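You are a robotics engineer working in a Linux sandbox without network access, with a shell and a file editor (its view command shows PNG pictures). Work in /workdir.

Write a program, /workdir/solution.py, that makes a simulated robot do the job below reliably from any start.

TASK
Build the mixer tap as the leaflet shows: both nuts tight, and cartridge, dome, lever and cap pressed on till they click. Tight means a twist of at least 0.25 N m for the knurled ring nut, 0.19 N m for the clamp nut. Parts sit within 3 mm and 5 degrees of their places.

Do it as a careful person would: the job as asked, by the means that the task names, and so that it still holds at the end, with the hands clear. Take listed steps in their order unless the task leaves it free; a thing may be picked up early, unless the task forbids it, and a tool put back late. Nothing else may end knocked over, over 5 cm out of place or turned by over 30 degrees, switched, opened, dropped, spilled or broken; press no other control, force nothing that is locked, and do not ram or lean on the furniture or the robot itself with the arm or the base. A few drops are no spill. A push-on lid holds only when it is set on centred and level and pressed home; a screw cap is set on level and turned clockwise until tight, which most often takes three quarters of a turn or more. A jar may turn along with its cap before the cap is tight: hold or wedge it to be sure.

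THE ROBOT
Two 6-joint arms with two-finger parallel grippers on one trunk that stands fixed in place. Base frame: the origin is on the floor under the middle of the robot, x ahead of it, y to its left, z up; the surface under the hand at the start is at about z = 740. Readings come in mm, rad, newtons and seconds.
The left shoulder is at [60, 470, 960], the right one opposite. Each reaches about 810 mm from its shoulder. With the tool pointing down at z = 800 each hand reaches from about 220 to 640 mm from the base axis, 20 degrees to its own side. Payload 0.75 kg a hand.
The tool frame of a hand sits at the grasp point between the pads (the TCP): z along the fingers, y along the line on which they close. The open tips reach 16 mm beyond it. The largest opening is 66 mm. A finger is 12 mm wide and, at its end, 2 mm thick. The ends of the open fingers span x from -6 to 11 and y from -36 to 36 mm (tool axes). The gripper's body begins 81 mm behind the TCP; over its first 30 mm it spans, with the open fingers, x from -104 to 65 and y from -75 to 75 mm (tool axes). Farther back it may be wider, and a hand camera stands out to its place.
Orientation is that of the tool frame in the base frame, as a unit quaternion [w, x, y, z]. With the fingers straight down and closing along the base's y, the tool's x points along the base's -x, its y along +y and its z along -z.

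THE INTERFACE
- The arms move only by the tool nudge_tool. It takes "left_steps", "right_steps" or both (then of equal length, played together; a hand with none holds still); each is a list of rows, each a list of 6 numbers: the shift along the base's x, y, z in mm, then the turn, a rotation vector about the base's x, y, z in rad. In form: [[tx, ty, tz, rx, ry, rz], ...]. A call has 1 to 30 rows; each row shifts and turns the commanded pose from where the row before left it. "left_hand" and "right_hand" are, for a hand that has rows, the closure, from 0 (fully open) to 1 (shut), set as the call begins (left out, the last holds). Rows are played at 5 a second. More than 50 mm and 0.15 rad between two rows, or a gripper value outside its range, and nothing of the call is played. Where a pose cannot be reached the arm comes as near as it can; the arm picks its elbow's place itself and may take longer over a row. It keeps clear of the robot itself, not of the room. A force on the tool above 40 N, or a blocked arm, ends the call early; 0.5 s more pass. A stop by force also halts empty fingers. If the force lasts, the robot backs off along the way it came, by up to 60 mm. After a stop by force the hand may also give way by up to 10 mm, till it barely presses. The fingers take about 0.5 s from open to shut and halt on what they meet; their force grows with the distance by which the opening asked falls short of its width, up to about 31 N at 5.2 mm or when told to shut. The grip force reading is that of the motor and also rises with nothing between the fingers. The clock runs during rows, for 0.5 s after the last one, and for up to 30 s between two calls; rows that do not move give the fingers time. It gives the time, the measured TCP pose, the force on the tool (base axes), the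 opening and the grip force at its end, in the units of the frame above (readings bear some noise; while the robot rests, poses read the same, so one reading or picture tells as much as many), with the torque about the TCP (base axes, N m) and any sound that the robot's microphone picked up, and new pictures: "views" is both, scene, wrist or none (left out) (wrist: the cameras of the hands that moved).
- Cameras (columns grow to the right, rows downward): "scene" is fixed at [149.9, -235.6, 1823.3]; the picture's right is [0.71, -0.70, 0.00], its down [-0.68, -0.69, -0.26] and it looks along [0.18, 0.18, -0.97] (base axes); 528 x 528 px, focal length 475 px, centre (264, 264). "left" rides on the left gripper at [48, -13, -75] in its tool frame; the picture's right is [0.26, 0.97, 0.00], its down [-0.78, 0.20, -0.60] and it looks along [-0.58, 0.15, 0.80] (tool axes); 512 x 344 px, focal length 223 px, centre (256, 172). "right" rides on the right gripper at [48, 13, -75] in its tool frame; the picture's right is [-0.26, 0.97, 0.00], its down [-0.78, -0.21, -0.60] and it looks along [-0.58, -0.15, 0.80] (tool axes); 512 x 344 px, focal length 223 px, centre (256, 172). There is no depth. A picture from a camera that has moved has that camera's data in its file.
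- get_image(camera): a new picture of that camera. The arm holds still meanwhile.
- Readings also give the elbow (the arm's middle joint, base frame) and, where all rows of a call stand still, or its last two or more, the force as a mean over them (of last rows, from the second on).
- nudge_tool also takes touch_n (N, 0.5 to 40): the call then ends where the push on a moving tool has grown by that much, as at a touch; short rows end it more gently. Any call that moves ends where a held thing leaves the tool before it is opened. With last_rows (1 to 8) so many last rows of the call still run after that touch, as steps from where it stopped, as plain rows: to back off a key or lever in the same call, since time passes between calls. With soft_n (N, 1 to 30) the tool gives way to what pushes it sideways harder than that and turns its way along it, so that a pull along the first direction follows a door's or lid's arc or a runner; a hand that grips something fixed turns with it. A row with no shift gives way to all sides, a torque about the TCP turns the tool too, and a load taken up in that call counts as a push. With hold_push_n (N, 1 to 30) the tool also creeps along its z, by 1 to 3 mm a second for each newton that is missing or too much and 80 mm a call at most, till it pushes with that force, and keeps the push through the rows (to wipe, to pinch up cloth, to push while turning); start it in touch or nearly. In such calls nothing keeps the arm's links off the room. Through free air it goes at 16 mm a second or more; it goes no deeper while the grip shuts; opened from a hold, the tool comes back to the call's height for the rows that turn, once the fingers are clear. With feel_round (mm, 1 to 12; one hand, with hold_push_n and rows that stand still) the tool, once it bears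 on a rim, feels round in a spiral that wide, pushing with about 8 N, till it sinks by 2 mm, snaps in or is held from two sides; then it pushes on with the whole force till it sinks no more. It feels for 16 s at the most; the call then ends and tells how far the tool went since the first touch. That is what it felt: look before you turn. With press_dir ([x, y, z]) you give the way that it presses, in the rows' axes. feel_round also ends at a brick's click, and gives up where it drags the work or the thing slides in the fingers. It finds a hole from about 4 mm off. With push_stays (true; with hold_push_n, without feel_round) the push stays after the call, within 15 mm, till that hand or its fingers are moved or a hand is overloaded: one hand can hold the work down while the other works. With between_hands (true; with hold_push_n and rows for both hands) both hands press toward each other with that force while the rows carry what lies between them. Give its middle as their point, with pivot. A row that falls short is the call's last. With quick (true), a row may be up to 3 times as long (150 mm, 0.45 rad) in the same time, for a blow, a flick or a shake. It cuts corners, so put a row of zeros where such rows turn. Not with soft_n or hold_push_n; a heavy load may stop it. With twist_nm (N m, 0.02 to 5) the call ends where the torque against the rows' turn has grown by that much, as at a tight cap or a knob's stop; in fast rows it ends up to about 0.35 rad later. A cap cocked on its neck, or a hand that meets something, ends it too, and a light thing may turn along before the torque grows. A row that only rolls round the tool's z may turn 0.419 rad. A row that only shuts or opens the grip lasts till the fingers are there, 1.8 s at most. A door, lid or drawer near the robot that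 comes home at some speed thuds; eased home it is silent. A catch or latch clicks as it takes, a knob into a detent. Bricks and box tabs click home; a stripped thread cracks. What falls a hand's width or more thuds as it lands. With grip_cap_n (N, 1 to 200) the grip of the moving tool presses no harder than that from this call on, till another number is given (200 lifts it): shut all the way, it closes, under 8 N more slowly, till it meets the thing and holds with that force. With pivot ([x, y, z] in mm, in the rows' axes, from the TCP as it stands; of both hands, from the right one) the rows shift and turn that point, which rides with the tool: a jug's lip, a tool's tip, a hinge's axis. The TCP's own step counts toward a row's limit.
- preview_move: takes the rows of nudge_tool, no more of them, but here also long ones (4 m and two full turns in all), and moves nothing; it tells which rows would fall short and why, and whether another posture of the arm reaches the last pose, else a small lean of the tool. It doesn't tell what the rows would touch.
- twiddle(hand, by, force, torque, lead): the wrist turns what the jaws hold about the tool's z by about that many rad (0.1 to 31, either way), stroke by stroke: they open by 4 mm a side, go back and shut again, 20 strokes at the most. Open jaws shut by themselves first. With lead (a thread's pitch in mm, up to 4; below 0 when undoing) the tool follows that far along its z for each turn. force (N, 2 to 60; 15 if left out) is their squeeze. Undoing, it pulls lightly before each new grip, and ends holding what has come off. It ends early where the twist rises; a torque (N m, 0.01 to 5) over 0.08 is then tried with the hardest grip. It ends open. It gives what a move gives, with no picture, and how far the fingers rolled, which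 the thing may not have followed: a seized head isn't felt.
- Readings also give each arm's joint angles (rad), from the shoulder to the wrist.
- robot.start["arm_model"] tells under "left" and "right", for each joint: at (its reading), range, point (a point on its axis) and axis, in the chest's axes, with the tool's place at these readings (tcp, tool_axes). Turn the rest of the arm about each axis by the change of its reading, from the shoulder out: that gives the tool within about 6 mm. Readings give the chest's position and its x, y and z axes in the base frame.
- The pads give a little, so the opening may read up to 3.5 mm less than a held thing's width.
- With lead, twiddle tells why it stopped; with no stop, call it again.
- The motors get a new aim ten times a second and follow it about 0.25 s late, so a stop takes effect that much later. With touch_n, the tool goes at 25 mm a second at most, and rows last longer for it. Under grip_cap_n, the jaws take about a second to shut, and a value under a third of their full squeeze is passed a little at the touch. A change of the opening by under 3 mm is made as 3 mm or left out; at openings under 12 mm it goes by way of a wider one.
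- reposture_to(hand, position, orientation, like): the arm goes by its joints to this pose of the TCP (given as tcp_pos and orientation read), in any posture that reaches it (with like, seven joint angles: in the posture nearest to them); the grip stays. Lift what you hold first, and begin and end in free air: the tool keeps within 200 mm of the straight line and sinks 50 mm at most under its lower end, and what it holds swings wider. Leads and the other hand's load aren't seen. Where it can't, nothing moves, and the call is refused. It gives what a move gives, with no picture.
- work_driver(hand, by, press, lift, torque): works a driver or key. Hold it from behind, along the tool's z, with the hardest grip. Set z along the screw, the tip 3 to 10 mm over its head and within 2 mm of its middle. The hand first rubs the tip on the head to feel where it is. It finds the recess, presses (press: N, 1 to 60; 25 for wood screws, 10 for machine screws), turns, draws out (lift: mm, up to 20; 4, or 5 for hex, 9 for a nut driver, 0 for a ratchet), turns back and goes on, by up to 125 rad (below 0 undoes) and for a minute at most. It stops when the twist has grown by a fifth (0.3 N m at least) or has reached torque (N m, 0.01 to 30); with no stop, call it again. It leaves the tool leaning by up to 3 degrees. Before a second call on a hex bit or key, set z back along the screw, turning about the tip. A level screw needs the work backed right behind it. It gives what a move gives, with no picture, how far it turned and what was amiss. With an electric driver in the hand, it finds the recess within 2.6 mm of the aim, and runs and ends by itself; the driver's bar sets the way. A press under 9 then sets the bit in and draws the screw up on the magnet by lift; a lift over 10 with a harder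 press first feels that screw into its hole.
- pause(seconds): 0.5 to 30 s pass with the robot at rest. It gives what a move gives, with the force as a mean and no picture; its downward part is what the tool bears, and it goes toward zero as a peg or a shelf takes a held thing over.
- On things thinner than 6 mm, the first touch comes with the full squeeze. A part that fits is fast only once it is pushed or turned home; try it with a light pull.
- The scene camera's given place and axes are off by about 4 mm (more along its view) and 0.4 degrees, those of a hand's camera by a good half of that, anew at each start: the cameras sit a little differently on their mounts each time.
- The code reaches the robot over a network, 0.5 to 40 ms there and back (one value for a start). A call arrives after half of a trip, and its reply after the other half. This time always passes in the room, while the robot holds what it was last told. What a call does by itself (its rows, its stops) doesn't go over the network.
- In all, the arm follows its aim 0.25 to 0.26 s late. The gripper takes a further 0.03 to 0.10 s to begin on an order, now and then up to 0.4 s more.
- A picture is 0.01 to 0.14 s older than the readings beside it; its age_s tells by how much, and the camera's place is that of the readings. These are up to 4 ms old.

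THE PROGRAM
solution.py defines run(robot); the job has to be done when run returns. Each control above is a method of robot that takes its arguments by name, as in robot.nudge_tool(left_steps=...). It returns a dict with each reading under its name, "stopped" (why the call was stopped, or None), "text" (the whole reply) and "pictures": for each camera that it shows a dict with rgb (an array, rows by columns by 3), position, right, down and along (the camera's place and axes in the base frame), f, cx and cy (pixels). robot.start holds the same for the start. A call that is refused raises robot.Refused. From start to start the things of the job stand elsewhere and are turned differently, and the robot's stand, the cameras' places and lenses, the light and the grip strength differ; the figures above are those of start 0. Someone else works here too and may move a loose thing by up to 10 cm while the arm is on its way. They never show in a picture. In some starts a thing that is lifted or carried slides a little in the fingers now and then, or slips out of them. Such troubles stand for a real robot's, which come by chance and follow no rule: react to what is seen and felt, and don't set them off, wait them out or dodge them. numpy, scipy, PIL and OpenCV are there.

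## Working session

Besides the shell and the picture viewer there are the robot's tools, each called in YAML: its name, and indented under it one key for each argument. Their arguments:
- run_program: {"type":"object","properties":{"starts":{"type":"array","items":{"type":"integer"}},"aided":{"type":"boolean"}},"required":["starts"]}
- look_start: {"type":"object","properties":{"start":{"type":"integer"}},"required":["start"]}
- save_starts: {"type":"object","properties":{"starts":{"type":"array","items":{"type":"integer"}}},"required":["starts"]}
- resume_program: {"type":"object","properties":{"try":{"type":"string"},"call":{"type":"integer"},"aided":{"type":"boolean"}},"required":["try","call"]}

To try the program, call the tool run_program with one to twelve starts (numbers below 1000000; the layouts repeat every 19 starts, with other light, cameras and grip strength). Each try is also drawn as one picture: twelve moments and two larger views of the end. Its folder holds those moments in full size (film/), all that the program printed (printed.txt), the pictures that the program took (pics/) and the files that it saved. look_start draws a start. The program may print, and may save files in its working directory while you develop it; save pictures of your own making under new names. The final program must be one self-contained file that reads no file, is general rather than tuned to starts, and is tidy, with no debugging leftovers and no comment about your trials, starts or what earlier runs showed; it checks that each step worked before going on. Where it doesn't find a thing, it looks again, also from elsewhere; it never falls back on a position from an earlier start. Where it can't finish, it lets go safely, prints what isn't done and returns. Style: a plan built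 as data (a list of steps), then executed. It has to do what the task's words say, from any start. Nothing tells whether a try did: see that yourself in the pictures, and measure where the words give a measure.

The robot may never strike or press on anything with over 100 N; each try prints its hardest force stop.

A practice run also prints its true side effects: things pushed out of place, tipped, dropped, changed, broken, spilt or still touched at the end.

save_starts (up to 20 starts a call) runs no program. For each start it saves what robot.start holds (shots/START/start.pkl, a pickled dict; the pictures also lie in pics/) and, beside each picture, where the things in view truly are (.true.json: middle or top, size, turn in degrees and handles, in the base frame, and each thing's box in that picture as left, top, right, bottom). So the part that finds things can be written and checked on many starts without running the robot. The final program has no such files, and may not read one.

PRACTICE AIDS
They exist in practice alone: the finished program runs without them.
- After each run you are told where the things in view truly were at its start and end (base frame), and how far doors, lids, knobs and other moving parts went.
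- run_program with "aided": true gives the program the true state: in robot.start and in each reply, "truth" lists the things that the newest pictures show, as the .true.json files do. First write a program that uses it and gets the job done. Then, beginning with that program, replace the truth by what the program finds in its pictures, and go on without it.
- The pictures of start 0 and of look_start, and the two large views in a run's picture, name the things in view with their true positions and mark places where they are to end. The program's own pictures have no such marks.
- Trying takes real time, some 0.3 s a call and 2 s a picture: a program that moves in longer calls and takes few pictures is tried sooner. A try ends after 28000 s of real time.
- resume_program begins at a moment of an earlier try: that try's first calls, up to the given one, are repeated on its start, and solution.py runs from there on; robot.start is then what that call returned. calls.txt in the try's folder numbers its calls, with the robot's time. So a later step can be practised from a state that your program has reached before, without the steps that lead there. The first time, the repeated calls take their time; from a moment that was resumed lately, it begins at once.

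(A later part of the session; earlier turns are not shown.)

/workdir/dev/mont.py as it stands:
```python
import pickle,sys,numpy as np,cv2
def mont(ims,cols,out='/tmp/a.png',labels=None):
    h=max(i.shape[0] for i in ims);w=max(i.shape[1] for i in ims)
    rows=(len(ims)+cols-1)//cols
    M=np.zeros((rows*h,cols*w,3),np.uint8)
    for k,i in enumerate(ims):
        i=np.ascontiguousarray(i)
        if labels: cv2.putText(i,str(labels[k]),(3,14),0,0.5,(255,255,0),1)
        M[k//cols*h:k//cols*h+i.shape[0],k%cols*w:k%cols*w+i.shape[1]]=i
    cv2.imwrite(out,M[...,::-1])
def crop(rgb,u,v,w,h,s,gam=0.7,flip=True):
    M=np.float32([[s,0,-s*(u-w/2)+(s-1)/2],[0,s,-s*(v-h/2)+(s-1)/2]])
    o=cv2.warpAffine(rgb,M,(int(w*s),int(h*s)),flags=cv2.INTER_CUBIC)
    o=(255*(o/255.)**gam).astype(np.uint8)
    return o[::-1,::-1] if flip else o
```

```bash
cd /workdir; sed -n 300,600p src/l_build.py
```

```text
    def check_heading(self, step):
        if abs(self.heading(step)) > self.leeway:
            self.leeway += 0.8
            raise Trouble(f"the {step.part} has turned along with its nut")

    def point(self, step):
        """Swivels the spout or the lever, by its far end, till it points to the front."""
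        for leeway in (0.8, 1.1, 1.5, 2):
            yaw = self.heading(step)
            if abs(yaw - step.yaw) < leeway:
                return
            tools = [self.seat(step.seat) @ Pose(R=about(Z, k)) @ HANDLES[step.part] for k in steps(yaw, step.yaw, 2)]
            arm = self.nearest(tools[0].p)
            if not all(arm.reaches(tool, 3) for tool in tools):
                raise Trouble(f"the {step.part} points out of reach")
            self.travel(arm, arm.drawn_in(backed(tools[0], 42)))
            self.approach(arm, tools[0])
            arm.shut()
            arm.follow([arm.angles(tool) for tool in tools], free=False)
            arm.settle(tools[-1], 1.0, Z * 8, 3, height=0.1)
            NOTE("pointed", arm.opening, arm.pose.p - tools[-1].p, arm.force)
            self.back_off(arm)
        raise Trouble(f"the {step.part} does not stay pointing to the front")

    @staticmethod
    def back_off(arm):
        arm.relax()
        arm.open(66)
        arm.move(arm.drawn_in(arm.pose.shifted(Z * 50), 3), 8)

    # ---- the parts that click

    @property
    def clicked(self):
        return any(arm.clicked for arm in self.arms)

    def press_on(self, step):
        """Leads a part on and presses it, through the grip, till it clicks."""
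        arm, at = self.bring(step)
        if self.lead_down(arm, at, step.catch) > step.catch + 4 and not self.clicked:
            raise Trouble(f"the {step.part} does not go on")
        for force in range(8, 33, 6):
            if not self.clicked:
                self.bear_down(arm, at(max(self.height(arm) - 1, step.seat)), force, arm.load.pose.p)
                NOTE("press", force, where(self, arm), arm.force)
        self.attach(step, self.leave_on(arm, step))

    def press_home(self, step):
        """If a part has not clicked yet, presses on its top with the finger tips."""
        if self.clicked:
            return
        if step.part in POINTED:
            self.point(step)
        else:
            self.find_body()
        top, arm = TOPS[step.part], self.nearest(self.body.pose.p)
        tools = (Pose(self.seat(step.seat).p) @ top.tool(arm.azimuth(self.body.pose.p), lean) for lean in range(0, 60, 5))
        if not (tool := next((tool for tool in tools if arm.reaches(tool.shifted(Z * 30), 10)), None)):
            raise Trouble("the tap is out of reach")
        self.travel(arm, tool.shifted(Z * 30))
        arm.open(top.width)
        self.approach(arm, tool.shifted(Z * (step.catch - step.seat + 3)))
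        for force in range(12, 37, 6):
            if not self.clicked:
                self.bear_down(arm, tool, force, Z * TIP)
                NOTE("top press", force, arm.pose.p - tool.p, arm.force)
        arm.relax()
        arm.move(tool.shifted(Z * 30), 8)
        arm.open(66)
        if not self.clicked:
            raise Trouble(f"the {step.part} does not click")

    # ---- the nuts

    def start_nut(self, step):
        """Sets a nut on its thread and, bearing on it, gives it a first turn."""
        arm, at = self.bring(step)
        if self.lead_down(arm, at, step.catch) > step.catch + 8:
            raise Trouble(f"the {step.part} does not go on")
        turns = self.turns(arm, at(step.catch - 3), range(0, -181, -6))
        if turns:
            arm.follow([arm.angles(pose) for pose in turns], free=False, twist_nm=0.35)
        NOTE("started", len(turns) * 6, where(self, arm), arm.force)
        if self.height(arm) > step.catch + 3.5:
            raise Trouble(f"the {step.part} does not reach its thread")
        self.attach(step, self.leave_on(arm, step))
        self.turned = len(turns) * 6

    def turns(self, arm, tool, degrees, spare=10):
        """A tool's pose turned about the tap by each of the angles, for as long as the arm can follow."""
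        poses = []
        for pose in (tool.turned(about(Z, k), self.body.pose.p) for k in degrees):
            jump = poses and abs(arm.angles(pose) - arm.angles(poses[-1])).max() > 1
            if jump or not (arm.reaches(pose, spare) and clears(self.fixed, pose, 66)):
                break
            poses.append(pose)
        return poses

    def stroke(self, step, arm):
        """The tool's poses, 6 degrees apart, for a long clockwise stroke on a nut. A nearly straight arm is less exact."""
        height, options = max(step.seat, step.catch - self.turned / 360 * self.PITCH), []
        for lean, spare in itertools.product(range(0, 36, 5), (19, 10)):
            tool = Pose(self.seat(height + 1.5).p) @ PINCHES[step.part][0].tool(arm.azimuth(self.body.pose.p), lean)
            poses = self.turns(arm, tool, range(0, 145, 6), spare)[::-1] + self.turns(arm, tool, range(0, -145, -6), spare)[1:]
            options.append(((len(poses) > 4) * (min(len(poses), 19) - lean / 8 + spare), poses))
        poses = max(options, key=lambda option: option[0])[1]
        if len(poses) < 5:
            raise Trouble("the tap is out of reach")
        return poses

    def reach_for_nut(self, step):
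        """Brings an open hand down round a nut. Returns the arm."""
        self.find_body()
        arm = self.nearest(self.body.pose.p)
        poses = self.stroke(step, arm)
        self.travel(arm, arm.drawn_in(poses[len(poses) // 2].shifted(Z * 50)))
        self.see_body([arm.look()])
        poses = self.stroke(step, arm)
        self.approach(arm, poses[len(poses) // 2])
        return arm

    @staticmethod
    def grip_nut(step, arm, poses):
        """Swings the open hand back to the start of a stroke, and shuts it. Returns the stroke's angles."""
        now = min(range(len(poses)), key=lambda k: poses[k].gap(arm.pose)[1])
        arm.go([arm.angles(pose) for pose in poses[now::-2] + poses[:1]])
        arm.settle(poses[0], 0.9, Z * 12, 7, height=0.6)
        arm.check_place(poses[0], 3.5)
        arm.shut()
        if abs(arm.opening - PINCHES[step.part][0].width) > 3.5:
            raise Trouble(f"the fingers closed to {arm.opening:.0f} mm on the {step.part}")
        return [arm.angles(pose) for pose in poses]

    def tighten(self, step):
        """Turns a nut stroke by stroke till it is tight."""
        arm, expected = self.reach_for_nut(step), (step.catch - step.seat) / self.PITCH * 360
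        while self.turned < 2 * expected:
            if self.turn_nut(arm, self.grip_nut(step, arm, self.stroke(step, arm))):
                self.back_off(arm)
                if self.turned < 0.55 * expected:
                    raise Trouble(f"the {step.part} jams on its thread")
                return
            arm.relax()
            arm.open(66)
            self.see_body([arm.look()])
        raise Trouble(f"the {step.part} does not get tight")

    def slacken(self, step):
        arm = self.reach_for_nut(step)
        path = self.grip_nut(step, arm, self.stroke(step, arm)[::-1])[:10]
        arm.follow(path, free=False)
        self.turned -= 6 * len(path)
        self.back_off(arm)

    def twist(self, arm):
        """The twist on a nut, from the torque reading and from how far the springy wrist lags."""
        lag = (arm.command - arm.q - arm.play.lead(arm.q, 1))[5]
        return (arm.torque[2] - self.drag + lag * Play.STIFFNESS[5] / 1000 / -arm.pose.z[2]) / 2

    def turn_nut(self, arm, path):
        """Turns the nut in the fingers along a path; from where it resists, in half steps. Returns whether it is tight."""
        path = [q for a, b in zip(path, path[1:]) for q in (a, (a + b) / 2)] + path[-1:]
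        k, last, twists = 0, len(path) - 1, [0]
        while k < last and max(twists) < self.ENOUGH:
            if arm.follow(path[:k:-2][::-1], free=False, twist_nm=0.25):
                k, twists = max(k, min(range(last + 1), key=lambda k: abs(path[k][5] - arm.q[5]))), [0]
                while k < last and len(twists) < 7 and max(twists) < self.TIGHT:
                    k += 1
                    arm.follow([path[k]] * 3, free=False)
                    twists.append(self.twist(arm))
                    NOTE("careful", self.turned + k * 3, "twist", twists[-1], arm.torque[2], arm.force)
            else:
                k, self.drag = last, np.clip(arm.torque[2], 0.1, 0.3)
                NOTE("turn", self.turned + k * 3, "slant", slant(arm.pose), "twist", self.twist(arm), arm.torque[2], arm.force)
        self.turned += 3 * k
        return max(twists) >= self.ENOUGH

    # ---- the run of a step, mishaps, and the end

    def do(self, step, again):
        if again:
            self.recover()
        if step.entry:
            if not again:
                self.turned = 0
                for arm in self.arms:
                    arm.clicked = False
            if self.fell_on(step):
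                return
        step.action(self, step)

    def recover(self):
        """Frees the hands: puts down what they hold, and draws them back."""
        for arm in self.arms:
            arm.relax()
            if arm.load and self.holds(arm):
                self.put_aside(arm)
                continue
            if arm.load:
                self.lose(arm.load.thing, arm.pose.p)
                arm.load = None
            arm.open(min(66, arm.opening + 12))
            if arm.pose.p[2] < 950:
                arm.follow(arm.line(arm.drawn_in(arm.pose.shifted(Z * 45), 3), 8))
            arm.open(66)

    def put_aside(self, arm):
        thing = arm.load.thing
        thing.pose = arm.pose @ arm.load.pose
        for stance in stances(thing.name):
            for _, _, tool, rest in self.ways_down(thing, [(0, arm, arm.load.grasp)], stance, self.relief(thing, 7), lambda there: True):
                return self.set_down(arm, tool, rest)
        raise Trouble(f"there is no room for the {thing.name}")

    def stand_back(self, _):
        for arm in self.arms:
            self.park(arm)


# ---------------------------------------------------------------- the plan

TIGHTEN_RING_NUT = Step("tighten the ring nut", Fitter.tighten, "ring nut", catch=105.5, seat=101)
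POINT_SPOUT_AGAIN = (
    Step("slacken the ring nut", Fitter.slacken, "ring nut", catch=105.5, seat=101),
    Step("point the spout to the front", Fitter.point, "spout", seat=38, yaw=1),
    TIGHTEN_RING_NUT)
PLAN = [
    Step("find the parts", Fitter.look_at_all),
    Step("stand the cartridge up, so that it cannot roll", Fitter.stand_up, "cartridge"),
    Step("fit the base seal", Fitter.drop_on, "base seal", entry=128, catch=122, seat=14),
    Step("fit the base ring", Fitter.slip_on, "base ring", entry=128, catch=19, seat=19),
    Step("fit the lower slide ring", Fitter.slip_on, "slide ring", entry=128, catch=31, seat=31),
    Step("make room for the spout", Fitter.make_room, "spout"),
    Step("fit the spout", Fitter.slip_on, "spout", entry=128, catch=38, seat=38),
    Step("fit the upper slide ring", Fitter.slip_on, "slide ring", entry=128, catch=94, seat=94),
    Step("start the ring nut", Fitter.start_nut, "ring nut", entry=128, catch=105.5, seat=101),
    Step("point the spout to the front", Fitter.point, "spout", seat=38, yaw=2.6),     # the nut drags it back
    TIGHTEN_RING_NUT,
    Step("check the spout's heading", Fitter.check_heading, "spout", seat=38, remedy=POINT_SPOUT_AGAIN),
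    Step("set the cartridge in", Fitter.press_on, "cartridge", entry=128, catch=107.5, seat=97.3),
    Step("click the cartridge home", Fitter.press_home, "cartridge", catch=107.5, seat=97.3),
    Step("start the clamp nut", Fitter.start_nut, "clamp nut", entry=166, catch=120.5, seat=116),
    Step("tighten the clamp nut", Fitter.tighten, "clamp nut", catch=120.5, seat=116),
    Step("fit the limiter ring", Fitter.slip_on, "limiter ring", entry=166, catch=137, seat=137),
    Step("set the dome on", Fitter.press_on, "dome", entry=166, catch=115, seat=114),
    Step("click the dome home", Fitter.press_home, "dome", catch=115, seat=114),
    Step("set the lever on", Fitter.press_on, "lever", entry=166, catch=153.3, seat=152),
    Step("click the lever home", Fitter.press_home, "lever", catch=153.3, seat=152),
    Step("set the cap on", Fitter.press_on, "cap", entry=179, catch=175, seat=174, aside=45),
    Step("click the cap home", Fitter.press_home, "cap", catch=175, seat=174),
    Step("take the hands away", Fitter.stand_back),
]
GIVE_UP = Step("free the hands", Fitter.stand_back)
ATTEMPTS = 6


def attempt(fitter, step, first=0):
    """Tries a step a few times. Returns whether it worked."""
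    for count in range(first, ATTEMPTS):
        try:
            fitter.do(step, again=count > 0)
            return True
        except (Trouble, ValueError) as trouble:    # or a fit had nothing to go on
            print(f"{step.title}: {trouble}")
            NOTE("TROUBLE", trouble)
        if not all(attempt(fitter, other) for other in step.remedy):
            break
    return False


def carry_out(fitter, plan):
    for number, step in enumerate(plan):
        NOTE("STEP", step.title, mark=(fitter, PLAN.index(step)))
        if not attempt(fitter, step):
            attempt(fitter, GIVE_UP, first=1)
            print("not done:", "; ".join(step.title for step in plan[number:]))
            return
    print("the tap is built")


def run(robot):
    carry_out(Fitter(robot, PLAN), PLAN)
```

```bash
cd /workdir; cat src/j_grasp.py src/e_kin.py
```

```text
# ---------------------------------------------------------------- ways to hold the parts

TIP = 16.0          # the finger tips lie this far beyond the TCP
HOUSING = [Block((-24, -77, -110), (24, 77, -74)), Block((-36, -32, -200), (32, 32, -100)), Block((-106, -27, -152), (-30, 27, -106)),
           Block((22, -27, -95), (59, 27, -70)), Block((22, -27, -95), (66, 27, -80))]
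FINGER = np.array([(-75, -28, 24, 28), (-45, -28, 24, 28), (-28, -20, 14, 25), (-15, -14, 12, 14), (0, -8, 10, 6),
                   (TIP, -6, 6, 3)])      # z, least and greatest x, thickness


def facing(yaw, lean=0.0):
    """The tool's axes when its camera looks toward the bearing `yaw`, and its fingers lean that way."""
    return about(Z, yaw) @ about(Y, -lean) @ DOWN


@functools.cache
def gripper(opening):
    """Points on the gripper, in the tool frame, and how far each should stay above things."""
    levels = np.r_[np.arange(TIP, -30, -5.0), np.arange(-35, -75, -10.0)]
    low, high, thick = (np.interp(levels, FINGER[:, 0], FINGER[:, k]) for k in (1, 2, 3))
    fingers = [np.c_[x, side * (opening / 2 + y), levels]
               for side in (1, -1) for x in (low, (low + high) / 2, high) for y in (0 * thick, thick)]
    points = np.concatenate(fingers + [block.surface(16) for block in HOUSING])
    return np.float32(points), np.float32(np.interp(points[:, 2], [-60, -10, 5], [5, 2, -1]))


@dataclass(eq=False)
class Pinch:
    """A stretch of a part, from height `low` to `high` along an axis, that the fingers can close on."""
    width: float        # as the opening reads when it is held
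    low: float
    high: float
    beyond: float       # how far the tips go past the middle of their touch
    spins: tuple = tuple(range(0, 360, 15))
    leans: tuple = tuple(range(-175, 181, 5))
    axis: Pose = Pose()
    aside: float = 0.0  # for a ring's wall: its distance from the axis
    room: float = 20.0  # how much wider the fingers open
    toll: float = 0.0   # what it costs more than the part's other pinches

    @property
    def opening(self):
        return min(66, round(self.width + self.room))

    def tool(self, spin, lean):
        R = facing(spin, lean)
        inset = -self.beyond * R[2, 2] + math.copysign(6 * R[2, 0], -R[2, 2])
        height = np.clip((self.low if R[2, 2] <= 0 else self.high) + inset, self.low, self.high)
        return self.axis @ Pose(Z * height + R @ [0, self.aside, self.beyond - TIP], R)


# The first pinch of a part is the one with which it goes on the tap.
PINCHES = {
    "base seal": [Pinch(4.5, 0.3, 4.5, 3.5, leans=tuple(range(-40, 41, 5)), aside=25.5, room=14)],
    "base ring": [Pinch(57, 1.5, 9, 5)],
    "slide ring": [Pinch(53.5, 0.8, 6.2, 4)],
    "spout": [Pinch(55, 43.5, 54, 6, spins=(90, 270), leans=tuple(range(-35, 36, 5))),
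              Pinch(21, 33, 33, 10, tuple(range(0, 360, 5)), (-90, 90), Pose(PIPE[0], swing(Z, PIPE[1] - PIPE[0])))],
    "ring nut": [Pinch(54.5, 2.5, 10.5, 6)],
    "cartridge": [Pinch(22.5, 40, 49, 6, leans=tuple(range(-35, 36, 5))), Pinch(33, 20, 34, 10)],
    "clamp nut": [Pinch(47.5, 6, 18, 10)],
    "limiter ring": [Pinch(30.5, 1, 7.2, 4)],
    "dome": [Pinch(54.5, 8, 22, 10)],
    "lever": [Pinch(43, 4, 17, 10),
              Pinch(17, 33, 33, 5, (0, 180), (-105, -90, -75, 75, 90, 105), Pose(Z * 17, swing(Z, -X)), room=12, toll=15)],
    "cap": [Pinch(22.6, 1.2, 8.5, 4)],
}
TWINS = {"base ring": "ring nut", "ring nut": "base ring"}      # they look alike, but differ in width
# Where the finger tips, at this opening, can press on a part from above.
TOPS = {"cartridge": Pinch(14, 50.5, 50.5, 0), "dome": Pinch(34, 32, 32, 0), "lever": Pinch(26, 20, 20, 0), "cap": Pinch(4, 10.5, 10.5, 0)}
# Where the fingers take a part on the tap to swivel it.
HANDLES = {"spout": Pose([-140, 0, 49], DOWN), "lever": Pose([-85, 0, 28], DOWN)}
# These parts rock upright by themselves when they are let go tipped so far (degrees).
ROCKING = {"spout": 24, "base ring": 70}


@dataclass(eq=False)
class Grasp:
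    pinch: Pinch
    lean: int
    tool: Pose      # in the part's frame
    kind: tuple     # grasps of one kind differ only by a turn of a round part about its axis


@functools.cache
def grasps(name):
    """A part's grasps, by their kind."""
    found, shape = {}, SHAPES[name]
    for number, pinch in enumerate(PINCHES[name]):
        points = gripper(pinch.opening)[0]
        points = np.r_[points, points[points[:, 2] > 0] - Z * 12]
        for spin, lean in itertools.product(pinch.spins, pinch.leans):
            tool = pinch.tool(spin, lean)
            if name not in POINTED or shape.depth(tool(points)).max() < -1.5:
                kind = number, lean, spin * (name in POINTED)
                found.setdefault(kind, []).append(Grasp(pinch, lean, tool, kind))
    return found


def slant(pose):
    """How far a tool is from pointing straight down (degrees)."""
    return math.degrees(math.acos(np.clip(-pose.R[2, 2], -1, 1)))


def backed(tool, distance):
    return tool.shifted(-tool.z * distance)


def clears(relief, tool, opening):
    points, margins = gripper(opening)
    points = tool(points)
    return (relief.at(points) + margins - points[:, 2]).max() < 0


@functools.cache
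def set_down_grasps(name, stance):
    """The grasps with which a part can be set down on a flat top, in a stance; tipped, if it cannot be set down level."""
    rest, surface, usable = stances(name)[stance], SHAPES[name].surface(4), []
    tips = (0, ROCKING[name], -ROCKING[name]) if stance == "upright" and name in ROCKING else (0,)
    for tip, grasp in itertools.product(tips, itertools.chain(*grasps(name).values())):
        axis = X if name in POINTED else grasp.tool.R[:, 1]
        tipped = rest.turned(about(axis, tip), 28 * np.sign(tip) * np.cross(axis, Z))
        tool = tipped.shifted(Z * (rest(surface)[:, 2].min() - tipped(surface)[:, 2].min())) @ grasp.tool
        points, margins = gripper(grasp.pinch.opening)
        level, needed = abs(tool.R[2, 1]) < (0.8 if name in POINTED else 0.05), not tip or slant(rest @ grasp.tool) > 36 + abs(tip)
        if level and needed and slant(tool) < 56 and (tool(points)[:, 2] - margins).min() > 0:
            usable.append(Grasp(grasp.pinch, grasp.lean, rest.inv @ tool, grasp.kind))
    return usable


# ---------------------------------------------------------------- kinematics

class Linkage:
    """An arm as its motors see it. Angles: azimuth, upper arm from upright, elbow, forearm roll, wrist pitch, roll."""

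    REAL = [0, 1, 3, 4, 5, 6]

    def __init__(self, model, chest):
        points, axes = np.array(model["point"]), np.array(model["axis"])
        self.shoulder = points[1] + chest
        self.upper, self.fore, self.hand = (norm(b - a) for a, b in
                                            ((points[1], points[3]), (points[3], points[5]), (points[5], model["tcp"])))
        mirror = np.sign(axes[0, 2])
        self.signs = np.array([mirror, 1, 1, mirror, 1, mirror])
        crank = math.radians(angle(Z, points[3] - points[1])) - model["at"][1]
        self.zeros = np.array([0, crank, -crank, 0, 0, 0])
        self.limits = np.sort([self.angles(side) for side in np.array(model["range"]).T], axis=0)

    def angles(self, readings):
        return np.array(readings)[self.REAL] * self.signs + self.zeros

    def chain(self, q):
        """Each joint's axis and a point on it, and the tool's pose."""
        R, p, axes, points = np.eye(3), self.shoulder, [], []
        for axis, value, length in zip((Z, Y, Y, Z, Y, Z), q, (0, self.upper, self.fore, 0, self.hand, 0)):
            axes.append(R @ axis)
            points.append(p)
            R = R @ turn(axis * value)
            p = p + R[:, 2] * length
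        return np.array(axes), np.array(points), Pose(p, R)

    def stretch(self, pose):
        """How far the wrist is from the shoulder, short of the arm's full length (mm, below 0 out of reach)."""
        return self.upper + self.fore - norm(pose.p - self.hand * pose.z - self.shoulder)

    def solve(self, pose):
        """The angles for a pose, with the elbow up and the wrist not flipped."""
        x, y, z = pose.p - self.hand * pose.z - self.shoulder
        d = min(math.hypot(x, y, z), self.upper + self.fore - 1e-3)
        azimuth, lean = math.atan2(y, x), math.atan2(math.hypot(x, y), z)
        at_shoulder, at_wrist = (math.acos(np.clip((a * a + d * d - b * b) / (2 * a * d), -1, 1))
                                 for a, b in ((self.upper, self.fore), (self.fore, self.upper)))
        M = (turn(Z * azimuth) @ turn(Y * (lean + at_wrist))).T @ pose.R
        return np.array([azimuth, lean - at_shoulder, at_shoulder + at_wrist, math.atan2(M[1, 2], M[0, 2]),
                         math.acos(np.clip(M[2, 2], -1, 1)), math.atan2(M[2, 1], -M[2, 0])])

    def jacobian(self, q):
        axes, points, tool = self.chain(q)
        return np.c_[np.cross(axes, tool.p - points), axes].T


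class Calibration:
    """How the true arm differs from its readings: joint zeros, the seat of its base, the seat of its camera."""

    SPREAD = np.r_[np.radians([0.8, 0.6, 0.7, 2.5, 2, 2.8]), 12, 12, 3, np.radians([0.5] * 2), 2.5, 2.5, 4, np.radians([0.2] * 3)]

    def __init__(self, linkage):
        self.linkage = linkage
        self.values = np.zeros(len(self.SPREAD))

    def correction(self, q):
        """Takes what is read at the angles q to where it truly is."""
        axes, points, _ = self.linkage.chain(q)
        fix = Pose()
        for axis, point, zero in zip(axes[::-1], points[::-1], self.values[5::-1]):
            fix = fix.turned(turn(axis * zero), point)
        return fix.turned(turn([*self.values[9:11], 0]), self.linkage.shoulder).shifted(self.values[6:9])

    def true(self, read):
        return self.correction(self.linkage.solve(read)) @ read

    def angles(self, true):
        """The readings at which the tool is truly at this pose."""
        seat = Pose().turned(turn([*self.values[9:11], 0]), self.linkage.shoulder).shifted(self.values[6:9])
        return self.linkage.solve(seat.inv @ true) - self.values[:6]

    def place(self, picture):
        """Puts a hand camera's picture where it was truly taken."""
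        fix = self.correction(picture.angles)
        picture.camera = fix @ picture.given @ Pose(self.values[11:14], turn(self.values[14:]))
        picture.tool = fix @ picture.read

    def slopes(self, picture, points, pull):
        """How the points' pixels follow each value."""
        axes, pivots, _ = self.linkage.chain(picture.angles + self.values[:6])
        camera = picture.camera
        joints = [(pull * np.cross(axis, points - pivot)).sum(1) for axis, pivot in zip(axes, pivots)]
        arm = np.c_[np.transpose(joints), pull, np.cross(points - self.linkage.shoulder, pull)[:, :2]]
        return -np.c_[arm, pull @ camera.R, np.cross(points - camera.p, pull) @ camera.R]
```

```bash
cd /workdir; cat src/g_arm.py; cat src/a_base.py
```

```text
# ---------------------------------------------------------------- the arms

class Play:
    """By how much each joint's command must lead it: for its sag, and for its play either way. Learnt on the way.

    The state: the commanded pose's unknown offset (shift in the base frame, turn in the tool frame),
    and for each joint the sag per mm of lever, a passing bias, and half the play.
    """

    WIDTH = np.radians([0.12, 0.62, 0.38, 0.14, 0.17, 0.15])
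    SAG = np.radians([0, 3.0, 1.3, 1.5, 1.3, 0]) / 1000
    STIFFNESS = np.array([350, 320, 450, 60, 80, 7]) * 1000.0     # N mm per rad
    BIAS, SLIP = math.radians(0.16), math.radians(0.13)

    def __init__(self, linkage):
        self.linkage = linkage
        self.state = np.r_[np.zeros(6), self.SAG, np.zeros(6), self.WIDTH]
        self.doubt = np.diag(np.r_[np.zeros(6), self.SAG * 0.2, np.full(6, self.BIAS), self.WIDTH * 0.2] ** 2)

    @property
    def width(self):
        return self.state[18:]

    def terms(self, q, side):
        """The leads as a linear function of the state, and the tool's motion (turn in its own frame) per joint."""
        axes, points, tool = self.linkage.chain(q)
        motion = np.c_[np.cross(axes, tool.p - points), axes @ tool.R].T
        weight = np.array([tool.p, 0.35 * points[2] + 0.65 * points[4], points[4], tool.p, tool.p, tool.p])
        levers = (axes * np.cross(weight - points, Z)).sum(1)
        return np.c_[-np.linalg.inv(motion), np.diag(levers), np.eye(6), np.diag(side * np.ones(6))], motion

    def lead(self, q, side=0):
        return self.terms(q, side)[0] @ self.state

    def restart(self, q):
        """Returns the command that holds the arm where it stands, of which little is known."""
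        self.state[:6], self.doubt[:6], self.doubt[:, :6] = 0, 0, 0
        spread = self.terms(q, 0)[1] * (self.WIDTH + np.radians([0.1, 0, 0, 0.1, 0.1, 1]))
        self.doubt[:6, :6] = spread @ spread.T
        return q + self.lead(q)

    def explains(self, q, lead):
        """Whether a lead is about what sag and play allow. If not, the robot has changed the command by itself."""
        beyond = lead - self.lead(q)
        return norm(self.linkage.jacobian(q)[:3] @ (beyond - np.clip(beyond, -self.width, self.width))) < 13

    def learn(self, q, lead, way, went, travel):
        keep = np.ones(24)
        keep[12:18] = math.exp(-4 * travel - 0.02)
        self.state, self.doubt = self.state * keep, self.doubt * np.outer(keep, keep) + np.diag(1 - keep ** 2) * self.BIAS ** 2
        side = np.where(went, way, np.sign(lead - self.lead(q)))
        slopes = self.terms(q, side)[0]
        for joint, slope in enumerate(slopes):
            surprise, spread = lead[joint] - slope @ self.state, self.doubt @ slope
            if went[joint] or surprise * side[joint] > 0:
                gain = spread / (slope @ spread + self.SLIP ** 2)
                self.state, self.doubt = self.state + gain * surprise, self.doubt - np.outer(gain, spread)
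        self.state[18:] = np.clip(self.width, self.WIDTH * 0.4, self.WIDTH * 1.7)


class Arm:
    """One arm. Poses are true poses of its TCP, angles are readings. Its commands are made joint by joint."""

    NOTCH = math.radians(0.088)     # the finest step of a joint's command

    def __init__(self, robot, hand):
        self.robot, self.hand, self.fellow = robot, hand, None
        self.linkage = Linkage(robot.start["arm_model"][hand], np.array(robot.start["chest position"]))
        self.calibration, self.play = Calibration(self.linkage), Play(self.linkage)
        self.load = None
        self.clicked, self.gains = False, 1
        self.note(robot.start)
        self.lose_command()

    def note(self, reply):
        w, x, y, z = reply[self.hand + "_orientation"]
        self.read = Pose(reply[self.hand + "_tcp_pos"], Rotation.from_quat([x, y, z, w]).as_matrix())
        self.q = self.linkage.solve(self.read)
        self.opening, self.reply = reply[self.hand + "_gripper_width"], reply
        self.force, self.torque = np.array(reply[self.hand + "_wrist_force"]), np.array(reply[self.hand + "_torque"])
        for sound in re.findall("snap|click|pop", "".join(re.findall("^heard.*", reply["text"], re.MULTILINE))):
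            self.clicked = sound != "pop"       # a part pops when it comes loose again

    def lose_command(self):
        """After a control has moved the command by itself, takes it to be where the arm stands."""
        self.command = self.play.restart(self.q)

    @property
    def pose(self):
        return self.calibration.true(self.read)

    def reaches(self, pose, spare=8.0):
        q, margin = self.calibration.angles(pose), 0.06 + 0.005 * spare
        inside = np.all((q > self.linkage.limits[0] + margin) & (q < self.linkage.limits[1] - margin)) and q[4] > 0.3
        return inside and self.spare(pose) > spare

    def spare(self, pose):
        return self.linkage.stretch(pose.shifted(-self.calibration.values[6:9])) - 3

    def drawn_in(self, pose, spare=10.0):
        """A pose, shifted level toward the shoulder if it is beyond reach."""
        for _ in range(3):
            if (lack := spare - self.spare(pose)) > 0:
                pose = pose.shifted(unit((self.linkage.shoulder - pose.p + self.linkage.hand * pose.z) * [1, 1, 0]) * lack)
        return pose

    def angles(self, pose):
        """The angles for a pose, or for a near one if it is beyond the arm."""
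        return np.clip(self.calibration.angles(self.drawn_in(pose, 0)), *self.linkage.limits + [[0.03], [-0.03]])

    def pose_at(self, q):
        return self.calibration.true(self.linkage.chain(q)[2])

    def raised(self, q, height):
        """Angles that lift the tool straight up from the angles q, or as nearly so as the wrist allows without flipping."""
        if height < 0.5:
            return q
        pose, (low, high) = self.pose_at(q), self.linkage.limits[:, 3:]
        exact = self.angles(self.drawn_in(pose.shifted(Z * height), min(10, self.spare(pose))))
        wanted, q = self.linkage.chain(exact)[2].R, np.r_[exact[:3], q[3:]]
        for _ in range(3):
            axes, _, tool = self.linkage.chain(q)
            step = np.linalg.solve(axes[3:] @ axes[3:].T + 0.05 * np.eye(3), axes[3:] @ turn_of(wanted @ tool.R.T))
            q[3:] = np.clip(q[3:] + step, [low[0] + 0.05, 0.3, low[2] + 0.05], high - 0.05)
        return q

    def azimuth(self, point):
        return bearing(point - self.linkage.shoulder)

    def call(self, control, **arguments):
        try:
            reply = getattr(self.robot, control)(**arguments)
        except self.robot.Refused as refusal:
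            raise Trouble(f"a move of the {self.hand} arm was refused: {refusal}") from refusal
        for arm in (self, self.fellow):
            arm.note(reply)
        return reply

    def send(self, commands, closure=None, **options):
        """Plays joint commands, one a row. Returns why they were cut short, or None."""
        rows, last = [], self.linkage.chain(self.command)[2]
        for command in commands:
            pose = self.linkage.chain(command)[2]
            row = offset(pose, last)
            parts = int(max(norm(row[:3]) / 49, norm(row[3:]) / 0.148)) + 1
            rows, last = rows + [(row / parts).tolist()] * parts, pose
        if closure is not None:
            options[self.hand + "_hand"] = closure
        for first in range(0, len(rows), 30):
            stopped = self.call("nudge_tool", **{self.hand + "_steps": rows[first:first + 30]}, **options)["stopped"]
            if stopped:
                self.lose_command()
                return stopped
        self.command = commands[-1]
        return None

    def follow(self, path, free=True, **options):
        """Takes the joints along a path of angles. In free air, learns from it where their play lies."""
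        start, last, since, way, commands = self.q, self.q, self.q, np.zeros(6), []
        side = (self.command - self.q - self.play.lead(self.q)) / self.play.width
        for q in path:
            moves = abs(q - last) > self.NOTCH * 0.8
            since = np.where(moves & (np.sign(q - last) != way), last, since)
            way, last = np.where(moves, np.sign(q - last), way), np.where(moves, q, last)
            side = np.where(moves, way, side)
            commands.append(last + self.play.lead(last, side))
        stopped = self.send(commands + commands[-1:], **options)
        if free and not stopped:
            if self.play.explains(self.q, self.command - self.q):
                went = way * (self.q - since) > self.NOTCH
                self.play.learn(self.q, self.command - self.q, way, went, norm((self.q - start)[:5]))
            else:
                NOTE("   jump", np.degrees(self.command - self.q - self.play.lead(self.q)), self.force)
                self.lose_command()
        return stopped

    def bearing_on(self, goal, force, tip=(0, 0, 0)):
        """The command with which the tool, held at a pose, bears on its point `tip` with a force."""
        q = self.angles(goal)
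        yields = self.slopes(tip)[:3].T @ force / Play.STIFFNESS
        return q + yields + self.play.lead(q, np.sign(yields) * [0, 1, 0, 0, 0, 0])

    def line(self, goal, pace, start=None):
        """The angles along a straight way to a pose, with rows of at most `pace` mm."""
        start = self.pose if start is None else start
        distance, degrees = start.gap(goal)
        count = int(max(distance, degrees * 4) / pace) + 1
        return [self.angles(start.toward(goal, (k + 1) / count)) for k in range(count)]

    def sweep(self, goal, pace=1.0):
        """The angles along a way to a pose on which each joint turns evenly, beginning with the present ones."""
        end = self.angles(goal)
        count = int(np.max(abs(end - self.q) / [0.07, 0.08, 0.08, 0.12, 0.12, 0.13]) / pace) + 3
        return list(np.linspace(self.q, end, count))

    def slopes(self, tip):
        """How a point of the tool shifts, and the tool turns, with each joint."""
        slopes = self.linkage.jacobian(self.q + self.calibration.values[:6])
        slopes[:3] += np.cross(slopes[3:].T, self.pose.R @ tip).T
        return slopes

    def settle(self, goal, within=0.7, tip=(0, 0, 0), tries=6, height=0.5):
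        """Corrects the pose, by the joints that do it best, till the tool's point `tip` is in place."""
        goal, weights = self.drawn_in(goal, 0), np.r_[1, 1, height, 40, 40, 20]
        for leeway in within * (1 + np.arange(tries) / 5):
            pose = self.pose
            miss = np.r_[goal(tip) - pose(tip), turn_of(goal.R @ pose.R.T)] * weights
            if norm(miss[:3]) < leeway and norm(miss[3:]) < leeway * 1.2 or self.force[2] > 11:
                break
            slopes, options = self.slopes(tip) * weights[:, None], []
            for used in itertools.product((0, 1), repeat=6):
                step = np.linalg.lstsq(slopes * used, miss, rcond=None)[0]
                options.append((norm(slopes @ step - miss) ** 2 + ((slopes * used * Play.SLIP) ** 2).sum(), step))
            step = min(options[1:], key=lambda option: option[0])[1]
            self.follow([self.q + step / max(1, abs(step).max() / 0.05)])

    def check_place(self, goal, within):
        if norm(self.pose(Z * TIP) - goal(Z * TIP)) > within:
            raise Trouble(f"the {self.hand} hand does not get to its place")

    def go(self, path):
        if self.follow(path):
            raise Trouble(f"the {self.hand} arm was stopped: {self.reply['stopped']}")

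    def move(self, goal, pace=25.0):
        self.go(self.line(goal, pace))

    def relax(self):
        """Takes off any push."""
        self.send([self.q + self.play.lead(self.q)] * 2)

    def wiggle(self, first, last, tip=(0, 0, 0)):
        """Leads the tool's tip twice round, by the wrist alone, on a radius that goes from first to last (mm)."""
        wrist = np.linalg.pinv(self.slopes(tip)[[0, 1, 5], 3:])
        turns = np.arange(1, 15) * (2 * np.pi / 7.4) + np.random.uniform(0, 2 * np.pi)
        circle = np.linspace(first, last, len(turns))[:, None] * np.c_[np.cos(turns), np.sin(turns), 0 * turns]
        return self.send([self.command + np.r_[0, 0, 0, wrist @ shift] for shift in circle] + [self.command] * 2)

    def open(self, opening):
        if abs(self.opening - opening) > 1.5:
            self.send([self.command] * 3, 1 - opening / 66)

    def shut(self):
        self.send([self.command] * 5, 1.0)

    def look(self):
        self.send([self.command], views="wrist")
        picture = Picture(self.reply["pictures"][self.hand], self.gains)
        picture.read, picture.angles = self.read, self.q
        self.calibration.place(picture)
        picture.mask_fingers(picture.tool, self.opening)
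        return picture
"""Builds the mixer tap of the leaflet with a two-armed robot.

The job is the list PLAN at the end of this file; `run` carries it out step by step.
The parts are found by fitting their outlines to the hand cameras' pictures, and the same pictures of the board
calibrate the soft arms. A part that lies badly is first set down anew. Each step is checked by sight, grip width,
height, twist or sound, and tried again if it has failed.
"""
import functools
import itertools
import math
import re
from dataclasses import dataclass

import cv2
import numpy as np
from scipy.spatial.transform import Rotation

X, Y, Z = np.eye(3)
DOWN = np.diag([-1.0, 1.0, -1.0])   # fingers straight down, closing along the base's y
HANDS = ("left", "right")


class Trouble(Exception):
    """A step did not work out."""


# ---------------------------------------------------------------- geometry

def turn(vector):
    return cv2.Rodrigues(np.asarray(vector, float))[0]


def turn_of(matrix):
    return Rotation.from_matrix(matrix).as_rotvec()


def about(axis, degrees):
    return turn(unit(axis) * math.radians(degrees))


def unit(v):
    v = np.asarray(v, float)
    return v / (np.linalg.norm(v, axis=-1, keepdims=True) + 1e-12)


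def norm(v):
    return np.linalg.norm(v, axis=-1)


def angle(a, b):
    return math.degrees(math.acos(np.clip(unit(a) @ unit(b), -1, 1)))


def bearing(v):
    return math.degrees(math.atan2(v[1], v[0]))


def swing(a, b):
    """The least rotation that takes direction a to direction b."""
    axis = np.cross(a, b)
    if norm(axis) < 1e-9:
        axis = np.cross(a, X if abs(unit(a)[0]) < 0.9 else Y)
    return about(axis, angle(a, b))


class Pose:
    """A place p (mm) and axes R; poses compose with @, and calling one maps points."""

    def __init__(self, p=(0, 0, 0), R=np.eye(3)):
        self.p, self.R = np.array(p, float), np.array(R, float)

    def __call__(self, points):
        return np.asarray(points, float) @ self.R.T + self.p

    def __matmul__(self, other):
        return Pose(self(other.p), self.R @ other.R)

    @property
    def inv(self):
        return Pose(-self.p @ self.R, self.R.T)

    @property
    def z(self):
        return self.R[:, 2]

    def shifted(self, shift):
        return Pose(self.p + shift, self.R)

    def turned(self, rotation, pivot=None):
        pivot = self.p if pivot is None else np.asarray(pivot, float)
        return Pose(rotation @ (self.p - pivot) + pivot, rotation @ self.R)

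    def toward(self, other, share):
        return Pose(self.p + (other.p - self.p) * share, turn(turn_of(other.R @ self.R.T) * share) @ self.R)

    def gap(self, other):
        """Distance (mm) and angle (degrees) to another pose."""
        return norm(other.p - self.p), math.degrees(norm(turn_of(other.R @ self.R.T)))
```

```bash
cd /workdir; cat dev/src.py dev/h.py dev/stub.py dev/k9.py dev/ed.py; ls runs | tail -15; ls /tmp/w | head -30; for d in $(ls -d runs/05[5-9]*); do echo $d; head -c 1500 $d/printed.txt; done
```

```text
import glob
def load(g,upto='z'):
    for f in sorted(glob.glob('/workdir/src/[a-z]_*.py')):
        if f.split('/')[-1][0]<=upto: exec(compile(open(f).read(),f,'exec'),g)
"""dev harness: loads src, logs NOTEs to log.txt, pickles the fitter at each step"""
import resource,sys,pickle,os,time,traceback,glob; sys.path.insert(0,'/workdir/dev')
import src; src.load(globals(),'z'); OPTIONS=[]
from mont import *
np.set_printoptions(precision=1,suppress=True,linewidth=200)
NM={'tap body':'body','swivel spout':'spout','knurled ring nut':'ring nut','tap cartridge':'cartridge','dome cover':'dome','mixer lever':'lever','lever cap':'cap'}
class S: clock=0; n=0; truth=[]; calls=0; f=None; fitter=None
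class Proxy:
    def __init__(s,r): s.r=r; s.start=r.start; s.Refused=r.Refused
    def __getattr__(s,k):
        f=getattr(s.r,k)
        def g(**a):
            r=f(**a); S.calls+=1; S.clock=r.get('clock',S.clock)
            if r.get('pictures') and 'truth' in r: S.truth=[dict(t,name=NM.get(t['name'],t['name'])) for t in r['truth'] if 'size' in t]
            ex=[l for l in r['text'].split('\n') if l.startswith('heard')]
            if ex or r.get('stopped'): NOTE('   !!',*ex,str(r.get('stopped'))[:110])
            return r
        return g
def drawpic(p,things,s=2,box=None):
    im=np.ascontiguousarray(cv2.resize((255*(p.rgb/255.)**.7).astype(np.uint8),None,fx=s,fy=s,interpolation=cv2.INTER_CUBIC))
    for t in things:
        for u in p.expect(t,things)[1]: cv2.circle(im,tuple(np.round((u+.5)*s-.5).astype(int)),0,(0,255,0),-1)
    if box is not None:
        u=np.round(p.project(np.array(box[0],float))*s).astype(int); w,h=box[1]*s//2,box[2]*s//2
        im=np.pad(im,((h,h),(w,w),(0,0))); u=np.clip(u,0,[512*s,344*s]); im=im[u[1]:u[1]+2*h,u[0]:u[0]+2*w]
    return im[::-1,::-1]
def where(f,a):
    q=f.body.pose.inv@a.pose@a.load.pose; return np.r_[q.p,np.degrees(np.cross(Z,q.z))[:2]]
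def fmt(v):
    if isinstance(v,(float,np.floating)): return '%.2f'%v
    if isinstance(v,np.ndarray): return '['+' '.join('%.1f'%x for x in v.ravel())+']'
    if isinstance(v,(list,tuple)): return '('+' '.join(map(fmt,v))+')'
    return str(v)
def bbc(t):
    P=t.pose(t.shape.surface(4)); return (P.min(0)+P.max(0))/2
def tru(t):
    c=[u for u in S.truth if u['name']==t.name]
    if not c: return ''
    u=min(c,key=lambda u:norm(u['centre']-t.centre)); return 'T%s t%d y%d'%(fmt(np.array(u['centre'])),u['tilt'],u['yaw'])
def meta(p): return dict({k:v for k,v in p.__dict__.items() if k not in('rgb','image','free')},gains=p.image.mean((0,1),dtype=float)/p.rgb.mean((0,1)))
def gains_of(tone): return BOARD_COLOUR/(np.exp(tone[2]+np.array([tone[0],0,tone[1]]))-4)
def dump(f,name):
    r=f.robot; f.robot=None
    for a in f.arms: a.robot=None; a.reply={k:v for k,v in a.reply.items() if k!='pictures'}
    pickle.dump(f,open(name,'wb')); f.robot=r
    for a in f.arms: a.robot=r
def NOTE(*args,pic=None,mark=None,survey=None):
    if S.f is None: S.f=open('log.txt','a'); os.makedirs('notes',exist_ok=True)
    tail=''
    if pic:
        S.n+=1; p,th=pic; tail='#%d %s'%(S.n,tru(th[0]))
        cv2.imwrite('notes/%03d.jpg'%S.n,np.ascontiguousarray(drawpic(p,th,2)[...,::-1]),[cv2.IMWRITE_JPEG_QUALITY,92])
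        pickle.dump((p.rgb,meta(p),np.packbits(p.free),[(t.name,t.pose) for t in th],S.truth),open('notes/%03d.pkl'%S.n,'wb'))
    if mark:
        f,k=mark; dump(f,'m%d.pkl'%k); tail='(%d) cpu %d calls %d'%(k,time.process_time(),S.calls)
        if getattr(S,'stop',None)==k: S.f.write('%.1f STOP (%d)\n'%(S.clock,k)); S.f.flush(); raise Stop
    if survey:
        f,pics,haze=survey; S.n+=1
        im=np.clip(np.stack([haze.shares[PALE,3]+haze.shares[SCARLET,3]+haze.shares[YELLOW,4],haze.shares[PALE,3]+haze.shares[YELLOW,4]+haze.shares[BLACK,4],haze.shares[PALE,3]+haze.shares[AZURE,5]],-1)*200+(1-f.table[...,None])*[0,0,55]+(f.fixed.heights[...,None]>f.bare.heights[...,None]+5)*[0,50,0],0,255).astype(np.uint8)
        for t in f.loose: im.reshape(-1,3)[haze.ground.cells(t.pose(t.shape.wires[::3,:3]))]=(255,0,255)
        cv2.imwrite('notes/%03d.jpg'%S.n,cv2.resize(im[::-1,::-1,::-1],None,fx=2,fy=2))
        pickle.dump([(p.rgb,meta(p),np.packbits(p.free)) for p in pics],open('notes/%03d.pkl'%S.n,'wb'))
        sh={id(o[2]):o[0] for o in OPTIONS}
        tail='#%d '%S.n+'; '.join('%s %s t%d %.2f'%(t.name,fmt(t.centre),angle(t.pose.z,Z),sh.get(id(t),0)) for t in f.loose if args[0]=='found' or t.name==args[1]); OPTIONS.clear()
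    S.f.write('%.1f '%S.clock+' '.join(map(fmt,args))+' '+tail+'\n'); S.f.flush()
class Stop(Exception): pass
def loadpic(rgb,d,free):
    p=Picture.__new__(Picture); p.__dict__.update(d); p.rgb=rgb; p.balance(d['gains'] if 'gains' in d else gains_of(d['board_tone'])); p.free=np.unpackbits(free)[:rgb.size//3].reshape(rgb.shape[:2]); return p
def guarded(fn):
    try: fn()
    except Stop: print('stopped as asked')
    except Exception: tb=traceback.format_exc(); print(tb[-700:]); NOTE('CRASH',tb)
    print('clock %d cpu %d calls %d rss %d'%(S.clock,time.process_time(),S.calls,resource.getrusage(0).ru_maxrss/1024))
def fresh(robot,stop=None):
    S.stop=stop; guarded(lambda:run(Proxy(robot)))
def revive(robot,run_,k):
    f=pickle.load(open('/workdir/runs/%s/m%d.pkl'%(run_,k),'rb')); f.robot=r=Proxy(robot)
    f.fittings=[s for s in PLAN[k:] if s.entry]; f.fitted=[s for s in PLAN[:k] if s.entry]; f.body.shape=assembled(f.fitted); f.finished=assembled(f.fitted+f.fittings)
    for t in f.loose: t.shape=SHAPES[t.name]
    for a in f.arms:
        a.robot=r; a.note(robot.start)
        if not hasattr(a,'gains'): a.gains=gains_of(a.tone)
    return upgrade(f)
def resume(robot,run_,k,stop=None):
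    S.stop=stop; guarded(lambda:carry_out(revive(robot,run_,k),PLAN[k:]))
def upgrade(f):
    if f.board is not None and f.fixed.heights.shape[0]!=Relief.SIZE[0]:
        n=Relief.SIZE[0]-f.fixed.heights.shape[0]; f.bare=bare_ground(f.board.pose); f.table=np.pad(f.table,((n,0),(0,0)))
        f.fixed=Relief(f.board.pose,np.float32(np.maximum(np.pad(f.fixed.heights,((n,0),(0,0)),'edge'),TRUNK_Z*(f.bare.places[...,0]<TRUNK_X))))
    return f
_send=Arm.send
def traced(arm,commands,closure=None,**o):
    r=_send(arm,commands,closure,**o)
    fr=sys._getframe(1); names=[]
    while fr and len(names)<3: names.append(fr.f_code.co_name); fr=fr.f_back
    loc=sys._getframe(1).f_locals; goal=loc['path'][-1] if 'path' in loc and len(loc['path']) else None
    miss='' if goal is None else 'miss %s dq %s'%(fmt(arm.pose.p-arm.calibration.true(arm.linkage.chain(goal)[2]).p),fmt(np.degrees(arm.q-goal)))
    odd=[l for l in arm.reply['text'].split('\n') if not l.startswith(('left','right','chest','clock','force','mean','picture'))]
    with open('trace.txt','a') as t: t.write('%.1f %s %s n%d %s sp%d %s lead %s off %s F%s w%.0f %s\n'%(S.clock,arm.hand[0],'<'.join(names),len(commands),fmt(arm.pose.p),arm.spare(arm.pose),miss,fmt(np.degrees(commands[-1]-arm.q)),fmt(arm.play.state[:3]),fmt(arm.force),arm.opening,' | '.join(odd)[:200]))
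    return r
Arm.send=traced
def afresh(robot,k,stop=None):
    """a new survey in the middle of a try, then the plan from step k on"""
    def go():
        r=Proxy(robot); r.start=dict(pickle.load(open(sorted(glob.glob('/workdir/shots/*/start.pkl'))[0],'rb')),**robot.start)
        f=Fitter(r,PLAN[k:]); f.fitted=[s for s in PLAN[:k] if s.entry]; f.finished=assembled(f.fitted+f.fittings)
        f.find_board(); f.body.shape=assembled(f.fitted); f.survey([s.part for s in f.fittings])
        carry_out(f,PLAN[k:])
    S.stop=stop; guarded(go)
import sys; sys.path.insert(0,'/workdir/dev')
import h
def run(robot): h.fresh(robot)
"""offline: mounts and first move for each fitting, from a saved state; set-downs are noisy.  k9.py run k [seed] [last]"""
import sys; sys.path.insert(0,'/workdir/dev')
from h import *
run,k=sys.argv[1:3]; k=int(k); rng=np.random.default_rng(int(sys.argv[3]) if len(sys.argv)>3 else 0); last=int(sys.argv[4]) if len(sys.argv)>4 else 99
from st import state; f=state(run,k)
def pick(arm,thing,grasp): f._p=(arm,thing,grasp); return True
def set_down(arm,tool,rest):
    a,t,g=f._p; print('   shift',t.name,a.hand,g.kind,t.centre,'->',rest.p,'t%d'%angle(rest.z,Z),'slant %d'%slant(tool)); t.pose=rest; t.pose=rest.turned(about(Z,rng.normal()*1),t.centre).shifted(rng.normal(size=3)*[2.5,2.5,0])
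f.pick=pick; f.set_down=set_down
for s in PLAN[k:last]:
    t0=time.time()
    try:
        if s.action in (Fitter.stand_up,Fitter.make_room): s.action(f,s)
        elif s.entry:
            a,t,g=f.prepare(s,f.relief); m=f.mounts(s)[a,g.kind][1]
            print(s.part,a.hand,g.kind,'roll %d'%np.degrees(a.calibration.angles(f.seat(s.entry)@m.tool)[5]),'%.1fs'%(time.time()-t0)); f.attach(s,t)
    except Trouble as e: print('TROUBLE',e)
import glob
def sub(f,a,b,n=1):
    f=glob.glob('/workdir/src/%s_*.py'%f)[0]; s=open(f).read(); assert s.count(a)>=1,(f,a); assert n!=1 or s.count(a)==1,('many',f,a); open(f,'w').write(s.replace(a,b))
def between(f,a,b,new):
    """replaces from the start of a up to (not including) b"""
    f=glob.glob('/workdir/src/%s_*.py'%f)[0]; s=open(f).read(); i=s.index(a); j=s.index(b,i+1) if b else len(s); open(f,'w').write(s[:i]+new+s[j:])
051_start201
052_start201
053_start207
054_start210
054_start211
054_start212
054_start213
054_start214
054_start215
054_start216
054_start217
054_start218
054_start220
055_start218
056_start218
035_40.txt
035_41.txt
036_57.txt
036_61.txt
036_65.txt
036_66.txt
036_67.txt
036_68.txt
036_69.txt
036_70.txt
042_102.txt
042_104.txt
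042_108.txt
042_109.txt
042_110.txt
042_113.txt
042_95.txt
042_97.txt
042_98.txt
c1.py
c2.py
c3.py
d.py
e1.py
e2.py
e3.py
e4.py
k9_042_100.txt
k9_042_102.txt
k9_042_104.txt
runs/055_start218
fit the spout: the right hand does not get to its place
stopped as asked
clock 458 cpu 45 calls 224 rss 360
runs/056_start218
[-2.9  7.6 -0.3]
{'stopped': None, 'text': 'every row is in reach', 'every row is in reach': '', 'truth': [{'name': 'base seal', 'centre': [366.0, 126.0, 765.0], 'size': [56.0, 56.0, 5.0], 'yaw': -90.0, 'tilt': 0, 'foot_top_z': [763.0, 768.0]}, {'name': 'base ring', 'centre': [479.0, 137.0, 762.0], 'size': [59.0, 59.0, 12.0], 'yaw': 172.0, 'tilt': 0, 'foot_top_z': [756.0, 768.0]}, {'name': 'slide ring', 'centre': [366.0, 211.0, 766.0], 'size': [55.0, 55.0, 7.0], 'yaw': -90.0, 'tilt': 0, 'foot_top_z': [763.0, 770.0]}, {'name': 'swivel spout', 'centre': [478.0, -200.0, 787.0], 'size': [56.0, 228.0, 62.0], 'yaw': 0.0, 'tilt': 0, 'foot_top_z': [756.0, 817.0]}, {'name': 'slide ring', 'centre': [466.0, 211.0, 766.0], 'size': [55.0, 55.0, 7.0], 'yaw': -90.0, 'tilt': 0, 'foot_top_z': [763.0, 770.0]}, {'name': 'limiter ring', 'centre': [348.0, -114.0, 760.0], 'size': [32.0, 32.0, 8.0], 'yaw': -90.0, 'tilt': 0, 'foot_top_z': [756.0, 764.0]}, {'name': 'knurled ring nut', 'centre': [410.0, 337.0, 762.0], 'size': [56.0, 56.0, 12.0], 'yaw': 41.0, 'tilt': 0, 'foot_top_z': [756.0, 768.0]}, {'name': 'tap cartridge', 'centre': [411.0, -114.0, 790.0], 'size': [35.0, 35.0, 69.0], 'yaw': -90.0, 'tilt': 0, 'foot_top_z': [756.0, 825.0]}, {'name': 'clamp nut', 'centre': [515.0, 347.0, 760.0], 'size': [49.0, 49.0, 21.0], 'yaw': 75.0, 'tilt': 25, 'foot_top_z': [738.0, 782.0]}, {'name': 'dome cover', 'centre': [297.0, -43.0, 767.0], 'size': [56.0, 56.0, 32.0], 'yaw': -118.0, 'tilt': 27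, 'foot_top_z': [
```

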